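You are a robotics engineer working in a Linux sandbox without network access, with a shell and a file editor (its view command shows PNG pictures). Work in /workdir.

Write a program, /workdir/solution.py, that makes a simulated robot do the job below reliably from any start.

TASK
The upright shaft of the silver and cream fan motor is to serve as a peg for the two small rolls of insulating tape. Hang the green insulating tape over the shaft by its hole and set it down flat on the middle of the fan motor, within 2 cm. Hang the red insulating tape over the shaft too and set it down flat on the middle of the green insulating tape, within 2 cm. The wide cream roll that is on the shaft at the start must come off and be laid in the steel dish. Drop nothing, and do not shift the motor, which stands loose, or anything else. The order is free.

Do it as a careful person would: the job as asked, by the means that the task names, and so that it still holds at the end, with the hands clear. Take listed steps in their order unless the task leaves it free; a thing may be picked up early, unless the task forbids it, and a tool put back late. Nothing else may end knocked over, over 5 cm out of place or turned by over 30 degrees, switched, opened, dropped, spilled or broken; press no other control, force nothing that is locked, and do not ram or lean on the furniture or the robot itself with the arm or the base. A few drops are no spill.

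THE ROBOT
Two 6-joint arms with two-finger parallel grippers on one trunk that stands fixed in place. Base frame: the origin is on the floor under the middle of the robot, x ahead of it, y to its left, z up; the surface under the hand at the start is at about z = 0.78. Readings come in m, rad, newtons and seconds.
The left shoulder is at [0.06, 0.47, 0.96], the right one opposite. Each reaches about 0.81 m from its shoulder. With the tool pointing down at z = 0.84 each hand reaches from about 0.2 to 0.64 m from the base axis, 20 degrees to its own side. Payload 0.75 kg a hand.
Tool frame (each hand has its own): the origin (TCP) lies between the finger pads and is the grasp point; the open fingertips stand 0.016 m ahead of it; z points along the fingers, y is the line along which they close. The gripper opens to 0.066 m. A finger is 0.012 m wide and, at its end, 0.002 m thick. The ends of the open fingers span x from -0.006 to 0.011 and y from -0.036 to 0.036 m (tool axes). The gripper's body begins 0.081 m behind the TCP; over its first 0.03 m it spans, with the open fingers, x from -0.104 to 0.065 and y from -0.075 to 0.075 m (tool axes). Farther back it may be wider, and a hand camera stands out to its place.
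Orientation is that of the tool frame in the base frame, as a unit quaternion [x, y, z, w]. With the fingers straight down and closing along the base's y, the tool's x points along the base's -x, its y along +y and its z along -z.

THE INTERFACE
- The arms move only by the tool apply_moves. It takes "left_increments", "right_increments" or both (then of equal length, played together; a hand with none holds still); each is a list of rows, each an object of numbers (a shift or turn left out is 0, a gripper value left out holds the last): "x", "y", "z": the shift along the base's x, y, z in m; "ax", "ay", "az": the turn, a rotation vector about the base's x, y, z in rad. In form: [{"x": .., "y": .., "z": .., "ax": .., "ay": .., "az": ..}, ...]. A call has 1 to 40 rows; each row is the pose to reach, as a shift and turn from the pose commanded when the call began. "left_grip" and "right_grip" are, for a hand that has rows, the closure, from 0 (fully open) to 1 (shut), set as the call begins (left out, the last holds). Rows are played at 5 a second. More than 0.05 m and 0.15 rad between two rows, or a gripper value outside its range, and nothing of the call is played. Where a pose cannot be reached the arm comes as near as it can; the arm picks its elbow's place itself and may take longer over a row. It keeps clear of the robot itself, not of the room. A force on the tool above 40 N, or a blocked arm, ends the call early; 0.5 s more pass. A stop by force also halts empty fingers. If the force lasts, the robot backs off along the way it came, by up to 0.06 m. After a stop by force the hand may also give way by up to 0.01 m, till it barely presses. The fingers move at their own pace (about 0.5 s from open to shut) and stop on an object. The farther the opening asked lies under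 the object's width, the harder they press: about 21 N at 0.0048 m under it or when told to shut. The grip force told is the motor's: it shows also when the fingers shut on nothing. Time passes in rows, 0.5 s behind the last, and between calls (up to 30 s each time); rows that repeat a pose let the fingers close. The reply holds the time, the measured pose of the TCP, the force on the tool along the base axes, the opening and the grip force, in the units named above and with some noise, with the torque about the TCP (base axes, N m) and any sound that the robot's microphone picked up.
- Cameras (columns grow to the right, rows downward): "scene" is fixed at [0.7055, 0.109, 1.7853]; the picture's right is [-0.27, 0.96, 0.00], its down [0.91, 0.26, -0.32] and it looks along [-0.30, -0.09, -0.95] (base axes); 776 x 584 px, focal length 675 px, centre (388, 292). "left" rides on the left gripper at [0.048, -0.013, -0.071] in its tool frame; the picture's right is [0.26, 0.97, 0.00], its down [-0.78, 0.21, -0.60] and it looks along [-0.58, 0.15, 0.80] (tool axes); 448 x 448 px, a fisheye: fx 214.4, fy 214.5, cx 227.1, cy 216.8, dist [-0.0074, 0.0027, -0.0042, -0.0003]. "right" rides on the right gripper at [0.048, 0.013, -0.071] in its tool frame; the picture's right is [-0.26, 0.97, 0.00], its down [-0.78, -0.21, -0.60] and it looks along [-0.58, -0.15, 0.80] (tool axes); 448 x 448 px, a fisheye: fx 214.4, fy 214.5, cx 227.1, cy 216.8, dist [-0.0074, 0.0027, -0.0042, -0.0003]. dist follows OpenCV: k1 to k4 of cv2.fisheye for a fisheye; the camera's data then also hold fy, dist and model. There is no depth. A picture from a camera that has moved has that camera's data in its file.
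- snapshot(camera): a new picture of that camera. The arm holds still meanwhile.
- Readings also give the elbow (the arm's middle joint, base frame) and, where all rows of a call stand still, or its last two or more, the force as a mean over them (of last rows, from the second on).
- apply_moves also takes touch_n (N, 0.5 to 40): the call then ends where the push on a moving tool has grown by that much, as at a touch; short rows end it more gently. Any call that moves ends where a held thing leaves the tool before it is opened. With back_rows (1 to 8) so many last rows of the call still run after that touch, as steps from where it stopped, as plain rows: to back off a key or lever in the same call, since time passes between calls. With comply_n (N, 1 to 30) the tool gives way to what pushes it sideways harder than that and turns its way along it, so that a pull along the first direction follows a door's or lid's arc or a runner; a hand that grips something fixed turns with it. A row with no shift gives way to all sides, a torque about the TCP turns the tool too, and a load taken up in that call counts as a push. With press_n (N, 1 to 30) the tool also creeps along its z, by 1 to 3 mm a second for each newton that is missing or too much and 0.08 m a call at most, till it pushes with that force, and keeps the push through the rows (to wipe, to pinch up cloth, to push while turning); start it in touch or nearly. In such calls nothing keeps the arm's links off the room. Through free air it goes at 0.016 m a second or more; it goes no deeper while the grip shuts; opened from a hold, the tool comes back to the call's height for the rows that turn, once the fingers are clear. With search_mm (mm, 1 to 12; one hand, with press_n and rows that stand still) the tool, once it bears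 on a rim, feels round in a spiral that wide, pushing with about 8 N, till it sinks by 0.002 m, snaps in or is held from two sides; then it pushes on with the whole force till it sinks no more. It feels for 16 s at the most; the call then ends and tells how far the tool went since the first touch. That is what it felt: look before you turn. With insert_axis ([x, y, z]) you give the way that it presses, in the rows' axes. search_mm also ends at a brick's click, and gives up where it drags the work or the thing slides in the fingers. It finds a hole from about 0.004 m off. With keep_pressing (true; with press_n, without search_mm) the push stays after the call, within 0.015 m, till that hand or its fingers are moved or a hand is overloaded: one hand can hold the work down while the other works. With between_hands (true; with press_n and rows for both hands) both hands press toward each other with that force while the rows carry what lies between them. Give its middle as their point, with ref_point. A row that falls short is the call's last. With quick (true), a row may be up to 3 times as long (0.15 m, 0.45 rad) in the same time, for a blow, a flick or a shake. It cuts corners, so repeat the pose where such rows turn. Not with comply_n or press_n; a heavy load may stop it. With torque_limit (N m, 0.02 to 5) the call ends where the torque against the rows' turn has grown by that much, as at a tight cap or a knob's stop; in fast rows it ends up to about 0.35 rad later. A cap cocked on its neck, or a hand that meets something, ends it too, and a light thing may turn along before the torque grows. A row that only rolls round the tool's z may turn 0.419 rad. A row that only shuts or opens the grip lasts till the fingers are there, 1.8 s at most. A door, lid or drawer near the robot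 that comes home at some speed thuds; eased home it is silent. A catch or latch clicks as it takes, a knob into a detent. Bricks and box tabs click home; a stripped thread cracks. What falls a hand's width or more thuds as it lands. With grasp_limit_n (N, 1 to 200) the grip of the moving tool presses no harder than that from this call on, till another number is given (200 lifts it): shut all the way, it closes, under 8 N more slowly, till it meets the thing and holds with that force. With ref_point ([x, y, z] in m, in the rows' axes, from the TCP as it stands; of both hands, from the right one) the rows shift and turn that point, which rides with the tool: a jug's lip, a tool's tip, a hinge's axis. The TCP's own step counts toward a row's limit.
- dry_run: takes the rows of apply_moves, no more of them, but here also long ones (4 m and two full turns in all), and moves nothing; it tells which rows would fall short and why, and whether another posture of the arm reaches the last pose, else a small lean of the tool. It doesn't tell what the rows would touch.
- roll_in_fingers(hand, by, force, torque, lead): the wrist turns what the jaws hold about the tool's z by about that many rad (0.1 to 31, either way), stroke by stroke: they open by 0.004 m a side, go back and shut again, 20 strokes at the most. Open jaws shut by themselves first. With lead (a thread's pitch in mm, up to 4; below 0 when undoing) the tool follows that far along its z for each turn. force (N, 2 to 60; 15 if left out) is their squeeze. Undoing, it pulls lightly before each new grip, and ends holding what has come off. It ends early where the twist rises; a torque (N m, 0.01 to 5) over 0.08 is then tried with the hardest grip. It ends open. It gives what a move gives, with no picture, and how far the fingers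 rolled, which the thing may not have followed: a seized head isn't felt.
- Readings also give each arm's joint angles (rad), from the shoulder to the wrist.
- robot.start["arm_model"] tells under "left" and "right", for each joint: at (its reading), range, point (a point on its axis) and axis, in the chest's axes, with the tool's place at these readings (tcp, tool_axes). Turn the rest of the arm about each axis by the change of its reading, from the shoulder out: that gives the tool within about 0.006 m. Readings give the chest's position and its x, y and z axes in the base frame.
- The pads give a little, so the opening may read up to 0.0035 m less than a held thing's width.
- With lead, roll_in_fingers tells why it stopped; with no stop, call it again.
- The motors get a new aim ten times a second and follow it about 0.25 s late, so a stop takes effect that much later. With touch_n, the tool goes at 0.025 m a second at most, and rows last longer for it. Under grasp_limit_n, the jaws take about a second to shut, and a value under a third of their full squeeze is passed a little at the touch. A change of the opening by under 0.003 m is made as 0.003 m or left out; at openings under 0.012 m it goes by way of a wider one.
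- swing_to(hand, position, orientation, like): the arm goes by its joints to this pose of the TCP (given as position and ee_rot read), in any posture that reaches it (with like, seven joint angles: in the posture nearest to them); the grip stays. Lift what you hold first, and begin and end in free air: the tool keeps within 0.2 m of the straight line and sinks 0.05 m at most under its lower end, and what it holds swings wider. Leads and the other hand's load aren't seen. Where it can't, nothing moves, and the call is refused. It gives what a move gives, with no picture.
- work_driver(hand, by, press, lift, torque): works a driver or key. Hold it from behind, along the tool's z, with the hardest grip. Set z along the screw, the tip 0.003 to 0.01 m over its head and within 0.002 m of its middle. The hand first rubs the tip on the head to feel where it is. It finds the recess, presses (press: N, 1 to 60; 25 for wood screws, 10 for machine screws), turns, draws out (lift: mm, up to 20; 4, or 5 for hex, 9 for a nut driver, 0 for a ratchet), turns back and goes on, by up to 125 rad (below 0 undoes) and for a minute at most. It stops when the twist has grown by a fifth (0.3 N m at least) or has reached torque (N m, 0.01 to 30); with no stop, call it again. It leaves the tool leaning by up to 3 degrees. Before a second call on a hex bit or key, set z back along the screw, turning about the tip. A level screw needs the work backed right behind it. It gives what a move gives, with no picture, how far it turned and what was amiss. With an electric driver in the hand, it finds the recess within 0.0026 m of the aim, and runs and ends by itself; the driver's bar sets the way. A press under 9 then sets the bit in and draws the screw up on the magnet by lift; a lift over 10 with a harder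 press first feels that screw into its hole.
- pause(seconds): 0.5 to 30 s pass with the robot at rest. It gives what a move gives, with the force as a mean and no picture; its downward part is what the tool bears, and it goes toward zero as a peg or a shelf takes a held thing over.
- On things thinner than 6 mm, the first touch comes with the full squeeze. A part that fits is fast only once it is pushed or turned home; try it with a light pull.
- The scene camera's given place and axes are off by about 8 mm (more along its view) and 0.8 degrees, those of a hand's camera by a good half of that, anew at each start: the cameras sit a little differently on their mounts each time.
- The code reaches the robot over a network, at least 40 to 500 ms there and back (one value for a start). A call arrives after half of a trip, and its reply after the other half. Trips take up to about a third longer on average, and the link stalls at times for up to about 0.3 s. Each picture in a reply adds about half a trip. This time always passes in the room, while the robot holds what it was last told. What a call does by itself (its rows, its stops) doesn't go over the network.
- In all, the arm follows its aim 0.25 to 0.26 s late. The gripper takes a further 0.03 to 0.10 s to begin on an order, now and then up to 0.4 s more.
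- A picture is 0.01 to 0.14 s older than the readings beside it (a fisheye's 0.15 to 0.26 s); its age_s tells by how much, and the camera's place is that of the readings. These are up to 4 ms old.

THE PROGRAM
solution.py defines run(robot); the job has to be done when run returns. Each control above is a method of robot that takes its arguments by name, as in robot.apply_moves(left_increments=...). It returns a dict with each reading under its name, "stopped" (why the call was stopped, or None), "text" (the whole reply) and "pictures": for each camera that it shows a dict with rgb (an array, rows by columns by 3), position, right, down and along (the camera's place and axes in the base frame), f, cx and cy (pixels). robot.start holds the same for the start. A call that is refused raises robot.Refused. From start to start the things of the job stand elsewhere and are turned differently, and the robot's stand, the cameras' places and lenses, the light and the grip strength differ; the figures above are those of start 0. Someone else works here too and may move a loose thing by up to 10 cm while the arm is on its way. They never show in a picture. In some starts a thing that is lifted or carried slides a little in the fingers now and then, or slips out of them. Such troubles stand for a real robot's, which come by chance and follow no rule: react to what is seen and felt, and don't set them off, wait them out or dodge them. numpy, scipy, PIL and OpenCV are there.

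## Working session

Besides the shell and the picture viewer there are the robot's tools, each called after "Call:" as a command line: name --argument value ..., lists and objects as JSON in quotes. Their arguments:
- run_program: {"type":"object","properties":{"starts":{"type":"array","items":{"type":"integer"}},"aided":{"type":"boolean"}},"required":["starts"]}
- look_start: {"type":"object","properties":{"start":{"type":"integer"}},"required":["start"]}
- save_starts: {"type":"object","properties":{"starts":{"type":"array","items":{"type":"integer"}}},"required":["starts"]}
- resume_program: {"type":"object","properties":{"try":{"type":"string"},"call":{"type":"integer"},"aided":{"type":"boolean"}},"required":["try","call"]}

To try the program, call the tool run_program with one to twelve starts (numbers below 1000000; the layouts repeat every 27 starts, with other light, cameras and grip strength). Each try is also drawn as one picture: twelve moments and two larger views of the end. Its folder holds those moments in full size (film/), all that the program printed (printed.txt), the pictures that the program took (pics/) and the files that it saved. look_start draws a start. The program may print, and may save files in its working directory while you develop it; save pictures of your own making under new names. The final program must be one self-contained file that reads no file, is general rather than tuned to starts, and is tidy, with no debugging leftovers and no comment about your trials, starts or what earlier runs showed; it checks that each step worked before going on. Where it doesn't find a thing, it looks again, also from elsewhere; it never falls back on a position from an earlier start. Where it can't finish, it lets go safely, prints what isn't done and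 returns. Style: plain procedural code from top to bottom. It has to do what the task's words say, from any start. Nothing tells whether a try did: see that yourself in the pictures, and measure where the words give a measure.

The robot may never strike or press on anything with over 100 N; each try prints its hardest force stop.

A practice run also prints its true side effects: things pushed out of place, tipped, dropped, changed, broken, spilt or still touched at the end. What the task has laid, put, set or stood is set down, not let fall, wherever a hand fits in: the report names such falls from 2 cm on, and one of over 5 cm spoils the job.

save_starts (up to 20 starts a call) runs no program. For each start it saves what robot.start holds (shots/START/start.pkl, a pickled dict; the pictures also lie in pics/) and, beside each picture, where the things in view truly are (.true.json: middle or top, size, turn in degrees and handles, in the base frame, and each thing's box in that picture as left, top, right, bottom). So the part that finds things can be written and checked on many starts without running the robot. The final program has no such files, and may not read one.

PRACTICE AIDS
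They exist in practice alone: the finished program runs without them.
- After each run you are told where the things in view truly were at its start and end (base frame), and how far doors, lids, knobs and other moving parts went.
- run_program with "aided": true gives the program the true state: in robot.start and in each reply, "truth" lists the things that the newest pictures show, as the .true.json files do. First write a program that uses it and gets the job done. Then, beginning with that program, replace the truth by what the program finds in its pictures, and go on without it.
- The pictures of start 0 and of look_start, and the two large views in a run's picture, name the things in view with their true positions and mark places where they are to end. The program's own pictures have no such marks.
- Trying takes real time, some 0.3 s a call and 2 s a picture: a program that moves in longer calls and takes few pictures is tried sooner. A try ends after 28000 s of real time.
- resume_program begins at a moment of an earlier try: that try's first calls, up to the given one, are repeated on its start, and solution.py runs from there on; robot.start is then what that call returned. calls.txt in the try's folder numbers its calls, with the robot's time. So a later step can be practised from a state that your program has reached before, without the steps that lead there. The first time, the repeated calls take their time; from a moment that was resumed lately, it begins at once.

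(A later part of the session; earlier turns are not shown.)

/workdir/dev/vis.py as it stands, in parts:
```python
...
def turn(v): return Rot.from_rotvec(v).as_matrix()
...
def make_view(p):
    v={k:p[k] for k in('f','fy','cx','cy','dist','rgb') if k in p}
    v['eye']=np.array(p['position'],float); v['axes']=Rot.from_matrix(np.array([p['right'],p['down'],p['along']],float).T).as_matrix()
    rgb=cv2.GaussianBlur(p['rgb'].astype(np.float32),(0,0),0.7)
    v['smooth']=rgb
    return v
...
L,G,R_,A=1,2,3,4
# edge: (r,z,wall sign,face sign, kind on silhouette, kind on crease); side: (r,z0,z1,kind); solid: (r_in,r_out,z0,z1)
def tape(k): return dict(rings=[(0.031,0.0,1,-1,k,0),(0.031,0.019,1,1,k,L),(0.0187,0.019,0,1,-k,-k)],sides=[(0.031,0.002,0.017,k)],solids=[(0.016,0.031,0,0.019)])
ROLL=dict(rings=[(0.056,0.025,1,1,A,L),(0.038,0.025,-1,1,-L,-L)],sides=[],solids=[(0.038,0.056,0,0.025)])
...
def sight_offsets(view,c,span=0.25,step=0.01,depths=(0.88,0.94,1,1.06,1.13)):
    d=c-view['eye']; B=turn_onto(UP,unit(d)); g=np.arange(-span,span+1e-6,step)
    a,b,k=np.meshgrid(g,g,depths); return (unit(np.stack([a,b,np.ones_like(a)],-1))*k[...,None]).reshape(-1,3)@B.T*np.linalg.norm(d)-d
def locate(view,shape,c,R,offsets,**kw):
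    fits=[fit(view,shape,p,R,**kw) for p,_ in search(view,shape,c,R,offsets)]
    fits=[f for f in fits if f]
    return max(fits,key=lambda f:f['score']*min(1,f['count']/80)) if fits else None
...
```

View /tmp/a.png

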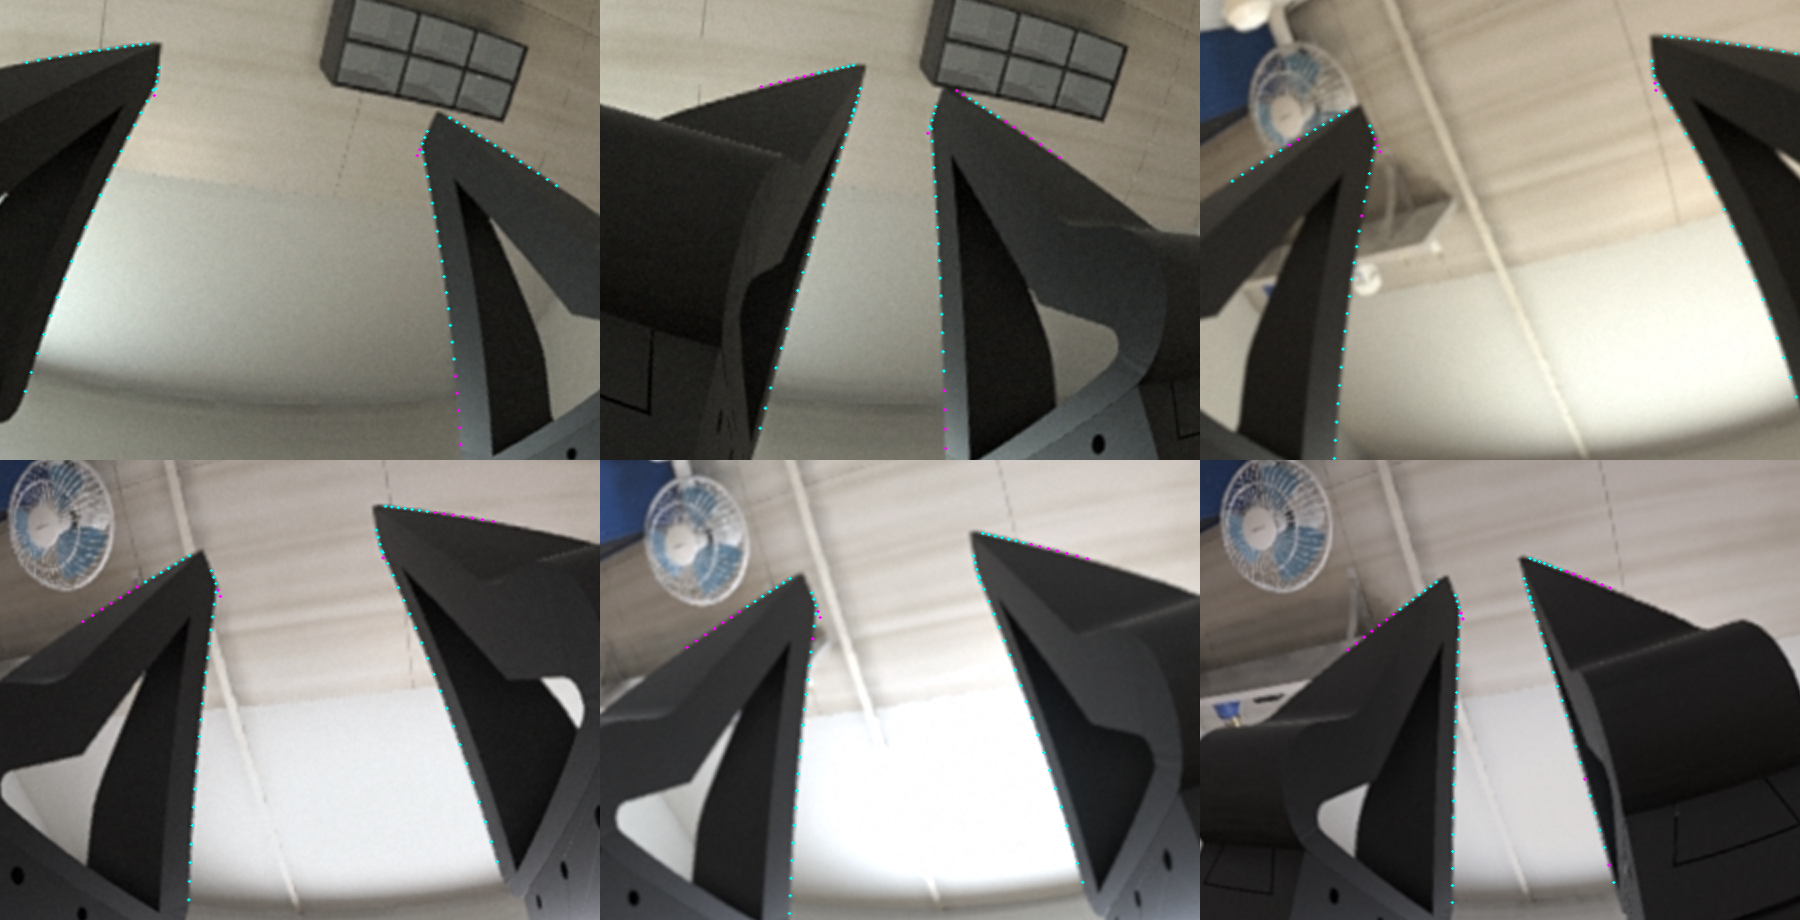

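```bash
cd /workdir; cat > /tmp/t.py <<'EOF'
import sys; sys.path.insert(0,'/workdir/dev')
from common import *
np.set_printoptions(precision=1,suppress=True,linewidth=200)
LOG,M=pickle.load(open('runs/004_start0/log.pkl','rb'))
J6=[0,1,3,4,5,6]
def fk(m,q):
    R=np.eye(3);t=np.zeros(3);ax=[];pt=[]
    for j in J6:
        a=np.array(m['axis'][j]);p=np.array(m['point'][j]);ax.append(R@a);pt.append(R@p+t)
        Q=Rot.from_rotvec(a/np.linalg.norm(a)*(q[j]-m['at'][j])).as_matrix(); t=t+R@(p-Q@p);R=R@Q
    tcp=R@m['tcp']+t
    return tcp+[0,0,0.96],R@np.array(m['tool_axes']).T,np.vstack([np.cross(ax,tcp-np.array(pt)).T,np.array(ax).T])
prev={}
rows=[]
for e in LOG:
    h=e['h'];r=e['r'];q=np.array(r[h+'_joint angles']);p,R,J=fk(M[h],q)
    pm=np.array(r[h+'_position']);Rm=Rot.from_quat(r[h+'_ee_rot']).as_matrix()
    d=np.r_[e['cmd'][0]-pm,Rot.from_matrix(e['cmd'][1]@Rm.T).as_rotvec()]
    dq=np.linalg.solve(J.T@J+1e-5*np.eye(6),J.T@d)
    mv=(q-prev.get(h,q))[J6];prev[h]=q
    tau=J.T@np.r_[r[h+'_wrist_force'],r[h+'_moment']]
    rows.append((h,dq,mv,q[J6],J[2],tau,np.linalg.norm(p-pm)))
print('fk err',max(r[6] for r in rows))
for r in rows[2:18]+rows[44:60]: print(r[0][0],'lag',r[1]*1000,'moved',(r[2]*1000).astype(int),'Jz',r[4][1:3]*1000,'tau',r[5])
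for h in('left','right'):
  for j in range(6):
    a=np.array([[r[1][j]*1000,np.sign(r[2][j]),r[4][j]] for r in rows if r[0]==h and abs(r[2][j])>0.004])
    if len(a)>3:
        A=np.c_[a[:,1],np.ones(len(a))]; x=np.linalg.lstsq(A,a[:,0],rcond=None)[0]; print(h,j,len(a),'band,sag',x,'rms',np.std(A@x-a[:,0]).round(1))
EOF
python3 /tmp/t.py
```

```text
fk err 0.0016173081191140448
l lag [ -1.5  -4.1 -11.5   1.2  -2.9   3.8] moved [-101  897 -864   -2  -44   -5] Jz [-552.3 -361.9] tau [ 0.1  1.5  5.5 -0.   3.6 -0. ]
l lag [ -1.5  -7.1  -2.6  -1.3 -10.3   4.5] moved [  0   6  -2   0 -16   5] Jz [-556.  -364.2] tau [ 0.4 -0.6  2.   0.2  2.   0. ]
l lag [ -1.5 -10.4   6.7  -2.7 -13.4   3.2] moved [ 0  0  0  0 -6  2] Jz [-557.4 -365.5] tau [ 0.5 -2.6 -2.   0.2 -0.3  0. ]
l lag [ -0.4 -12.6   0.3  -4.5  -4.3   0.8] moved [ 0  0 13  0 -8  0] Jz [-555.6 -363.7] tau [-0.2 -3.  -3.7 -0.  -1.4  0. ]
l lag [ -0.4  -7.7  -7.1   2.6 -13.9  -2.2] moved [   0  174  -44   -3 -103    1] Jz [-580.1 -350. ] tau [ 0.4  1.3  5.6  0.   4.2 -0. ]
l lag [-1.5 -6.7 -3.   6.  -8.7 -8.8] moved [  0   2   0   1 -39   0] Jz [-587.5 -356.9] tau [ 0.2 -1.2  0.7 -0.   1.2 -0. ]
l lag [-1.4 -6.1 -7.8  1.1  2.3 -0.1] moved [  0   0  10   7  -6 -13] Jz [-585.9 -355.3] tau [ 0.1 -2.8 -3.  -0.1 -1.1 -0. ]
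l lag [ -0.3  -6.5 -15.4   2.8   6.3  -2. ] moved [-2  0  2 -7  7 10] Jz [-584.  -353.4] tau [-0.4  1.   4.  -0.   2.5  0. ]
l lag [ -1.1 -34.6  17.1   2.1  -9.1  -3.6] moved [   2  384 -680    0  670    0] Jz [-583.4 -294.3] tau [-0.1 -2.5 -3.6 -0.  -3.1 -0. ]
l lag [ -1.7 -53.2   3.1   2.7 -13.1  -6.4] moved [  0 -19  60   2 -34   2] Jz [-579.4 -292.3] tau [-0.4  2.2  0.7 -0.2 -0.3 -0. ]
l lag [ -3.2 -64.8  24.1   4.  -16.4  -0.1] moved [  0   0 -44   0   2  -9] Jz [-588.4 -301.3] tau [ 0.6 -2.6 -6.6  0.1 -6.8  0. ]
l lag [ -2.8 -66.2  23.7   2.2 -10.4   2.2] moved [  0 -14  27   2 -12   4] Jz [-586.4 -300.8] tau [-0.2 -2.4 -6.7 -0.  -7.  -0. ]
l lag [ -2.5 -38.7   3.1  -7.3 -22.3   3.5] moved [    3  -671  1440   -49 -1490    54] Jz [-498.8 -343.4] tau [ 0.3  2.1 -2.5  0.1 -0.9  0.1]
l lag [ -2.6 -43.3  -7.8 -11.2  -4.5  11.1] moved [ -5 -11  13 -39 -62  31] Jz [-504.2 -351.6] tau [-0.   4.4  2.7 -0.1  1.3 -0.1]
l lag [  -0.5  -39.    -9.7  125.9   -2.1 -123.5] moved [  2 -10  -7  -4  15   4] Jz [-505.4 -355.5] tau [-0.1  4.7  3.3 -0.   1.1 -0. ]
l lag [  -1.7  -35.4   -9.2  130.4   -3.4 -131.3] moved [ 0  0 -4  2  5  4] Jz [-506.1 -356.2] tau [-0.4  3.9  2.6  0.1  1.   0.1]
r lag [ -5.3   3.7   5.   -7.1 -14.7  -0.1] moved [   5  154   76  -52 -230   59] Jz [-359.2 -293.4] tau [ 0.2 -2.3 -2.6 -0.1 -1.  -0. ]
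r lag [ -5.7   5.    9.1   2.  -24.8 -10.3] moved [ -5  37   4 -12 -40   5] Jz [-359.1 -282.3] tau [ 0.5 -2.5 -2.7 -0.  -1.   0.1]
r lag [-0.1  6.1 -8.3 -2.4 -9.2 -0.4] moved [  0  99   2  10 -96  -8] Jz [-359.9 -254.2] tau [-0.4 -1.4  0.5  0.   0.1 -0. ]
r lag [  1.3   3.3 -11.8   4.2  -5.8  -1.7] moved [  0  44  -4  -5 -47  -2] Jz [-362.8 -244.6] tau [-0.1 -1.1  2.   0.1  0.5  0. ]
r lag [  2.   -1.8 -11.9   1.4  -0.9  -1.8] moved [ 0  2 -2  8 -5 -2] Jz [-364.  -244.9] tau [-0.4 -1.4  1.5  0.   0.3 -0.1]
r lag [ -0.9  -7.1 -11.4 -10.5   5.6   2.1] moved [ 4  0 -1  5  0 -1] Jz [-364.8 -245.7] tau [-0.5  0.1  2.4  0.2  0.6  0.1]
r lag [ -2.9 -35.1 -15.   -2.4  15.5   2.5] moved [   0 -100 -220   -5  621    0] Jz [-371.3 -281.2] tau [ 0.6  3.5  3.   0.   0.9 -0. ]
r lag [ -4.2 -34.4  -9.3  11.3  -7.3 -13.9] moved [ -2  -9 -16 -20   6  22] Jz [-377.9 -290.7] tau [ 0.3  3.2  2.7 -0.   1.1 -0. ]
r lag [ -4.8 -33.1  -1.6  19.7  -4.3 -22.7] moved [  0   0   0   7 -24  -9] Jz [-382.6 -295.5] tau [ 0.7  2.1 -1.   0.1 -0.4 -0. ]
r lag [ -2.2 -32.4   2.  -15.9   4.8  11.4] moved [ -4  -2   3  43  -3 -43] Jz [-382.2 -295.6] tau [ 0.4  1.4 -2.3 -0.  -1.2 -0.1]
r lag [  0.2  -1.  -12.6  31.3  -9.2 -37.2] moved [ 157  146 -366  -56   -7   61] Jz [-505.3 -377. ] tau [ 0.2 -0.4  2.9 -0.1  1.3 -0.1]
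r lag [  1.7  -1.2 -12.9   2.1  -6.2  -2.5] moved [  0  16  -6  67 -37 -79] Jz [-511.7 -379. ] tau [ 0.4 -0.6  2.  -0.   1.2 -0. ]
r lag [ -1.3  -0.3  -2.1 -17.8  -1.   17.8] moved [   2   95   82  -41 -168   48] Jz [-500.  -341.4] tau [ 0.1 -2.8 -2.4  0.  -0.8  0. ]
r lag [   1.6    0.5   -2.1  109.9  -14.3 -109.8] moved [ -3  19   1 -70 -11  72] Jz [-498.9 -335.4] tau [ 0.5 -2.3 -0.5  0.  -0.   0.1]
r lag [ 4.9 -1.4 -3.7 10.  -9.  -1.3] moved [  -2    4    0  113  -18 -124] Jz [-501.  -336.5] tau [-0.9 -2.   0.  -0.  -0.1 -0. ]
r lag [ 4.3 -3.7 -4.8 10.3 -4.6 -2.9] moved [  5   0   0 -31   0  40] Jz [-501.  -336.5] tau [ 0.3 -1.8 -0.5  0.  -0.3  0. ]
left 0 11 band,sag [ 1.6 -1.2] rms 1.8
left 1 21 band,sag [ 17.3 -22.1] rms 13.6
left 2 27 band,sag [ 7.2 -5.2] rms 12.1
left 3 15 band,sag [-8.3  8.1] rms 31.5
left 4 28 band,sag [ 5.1 -2.1] rms 6.7
left 5 19 band,sag [-14.8 -13.3] rms 37.1
right 0 13 band,sag [ 2.  -0.4] rms 3.4
right 1 21 band,sag [ 17.5 -16.4] rms 3.5
right 2 18 band,sag [ 7.6 -3.8] rms 3.5
right 3 36 band,sag [-3.2  7.4] rms 26.9
right 4 29 band,sag [ 6.  -2.4] rms 7.1
right 5 28 band,sag [-6.7 -4.7] rms 27.4
```

```bash
cd /workdir; sed -i 's/(0.0187,0.019,0,1,-k,-k)/(0.0209,0.019,0,1,-k,-k)/; s/solids=\[(0.016,0.031,0,0.019)\]/solids=[(0.017,0.031,0,0.019)]/' dev/vis.py; cat > /tmp/t.py <<'EOF'
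import sys,glob; sys.path.insert(0,'/workdir/dev')
import pickle
from vis import *
from scipy.optimize import least_squares
np.set_printoptions(precision=1,suppress=True,linewidth=200)
LOG,M=pickle.load(open('runs/004_start0/log.pkl','rb')); V,X=pickle.load(open('/tmp/fing.pkl','rb'))
J6=[0,1,3,4,5,6]
def fk(m,q):
    R=np.eye(3);t=np.zeros(3)
    for j,qq in zip(J6,q):
        a=np.array(m['axis'][j]);p=np.array(m['point'][j])
        Q=Rot.from_rotvec(a/np.linalg.norm(a)*(qq-m['at'][j])).as_matrix(); t=t+R@(p-Q@p);R=R@Q
    return R@m['tcp']+t+[0,0,0.96],R@np.array(m['tool_axes']).T
DISH=dict(rings=[(0.074,0.042,1,1,A,A),(0.062,0.014,0,1,A,A)],sides=[],solids=[(0.071,0.074,0.02,0.042)])
obs={'left':[],'right':[]}
for f in sorted(glob.glob('/workdir/runs/004_start0/s*.pkl')):
    p=pickle.load(open(f,'rb')); h=p['cam']
    if h=='scene' or 'fing' in f or 's13' in f: continue
    v=make_view(p); k=int(f.split('/')[-1][1:3])
    if 'roll' in f: sh,c=ROLL,[0.45,0.05,0.852]
    elif 'dish' in f: sh,c=DISH,[0.621,0.303,0.782]
    elif k<15: sh,c=tape(G),[0.425,-0.264,0.78]
    else: sh,c=tape(R_),[0.5,-0.122,0.78]
    c=np.array(c); r=locate(v,sh,c,np.eye(3),sight_offsets(v,c))
    t=np.array(p['reading'][h+'_position']); R=Rot.from_quat(p['reading'][h+'_ee_rot']).as_matrix(); x=X[(0,h)]; Q=turn(x[3:])
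    obs[h].append((np.array(p['reading'][h+'_joint angles'])[J6],((r['c']-t)@R-x[:3])@Q,r['n']@R@Q,c,t,R,r['score']))
for h in obs:
    def res(o):
        out=[]
        for q,ct,nt,c,t,R,_ in obs[h]:
            p0,R0=fk(M[h],q);p,Rr=fk(M[h],q+o); p=p+t-p0; Rr=Rr@R0.T@R
            out.append(np.r_[(p+Rr@ct-c)*1000,np.degrees((Rr@nt)[:2])*2])
        return np.array(out)
    s=least_squares(lambda o:np.r_[res(o).ravel(),o/0.1],np.zeros(6))
    print(h,np.degrees(s.x),X[(0,h)]*1000,[round(o[-1],2) for o in obs[h]]); print(res(s.x)*[1,1,1,.5,.5])
EOF
python3 /tmp/t.py
```

```text
left [ 1.4 -1.6  2.  -0.9 -5.1 -1.9] [ 1.8 -0.8 -0.3  0.8  2.9  2.6] [0.89, 0.87, 0.79, 0.89, 0.84, 0.92, 0.89, 0.86, 0.85]
[[ 0.4 -5.8  2.   0.3 -0.7]
 [ 3.4 -6.5  3.3  1.  -0.4]
 [10.7 -9.5  6.3  0.6 -0.3]
 [ 0.5 -5.2 -2.4  0.4 -0.5]
 [ 0.7  5.8 -4.   0.3 -0.5]
 [ 1.4  4.1 -1.5  0.6 -0.6]
 [ 3.9  7.1 -4.6  0.5 -0.9]
 [ 1.6  2.8 -2.   0.8 -0.5]
 [ 2.4  1.8  0.1  0.7 -0.6]]
right [-1.5 -0.3 -0.5  3.7  2.9  3.8] [ 4.6  5.5 -2.6 -6.4 -4.1 -1.9] [0.84, 0.82, 0.8, 0.86, 0.88, 0.86, 0.84]
[[ 0.3 -1.8 -0.5  0.  -0.9]
 [ 0.8  0.5 -1.3 -0.1 -0.1]
 [-1.5 -0.3  0.1  0.1  0.1]
 [ 0.5 -1.1 -0.6 -0.4  0.1]
 [ 0.5  1.9 -0.1 -0.2 -0.6]
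 [ 1.1  0.9  0.1 -0.3 -0.5]
 [-1.4  0.1  1.1 -0.1  0.3]]
```

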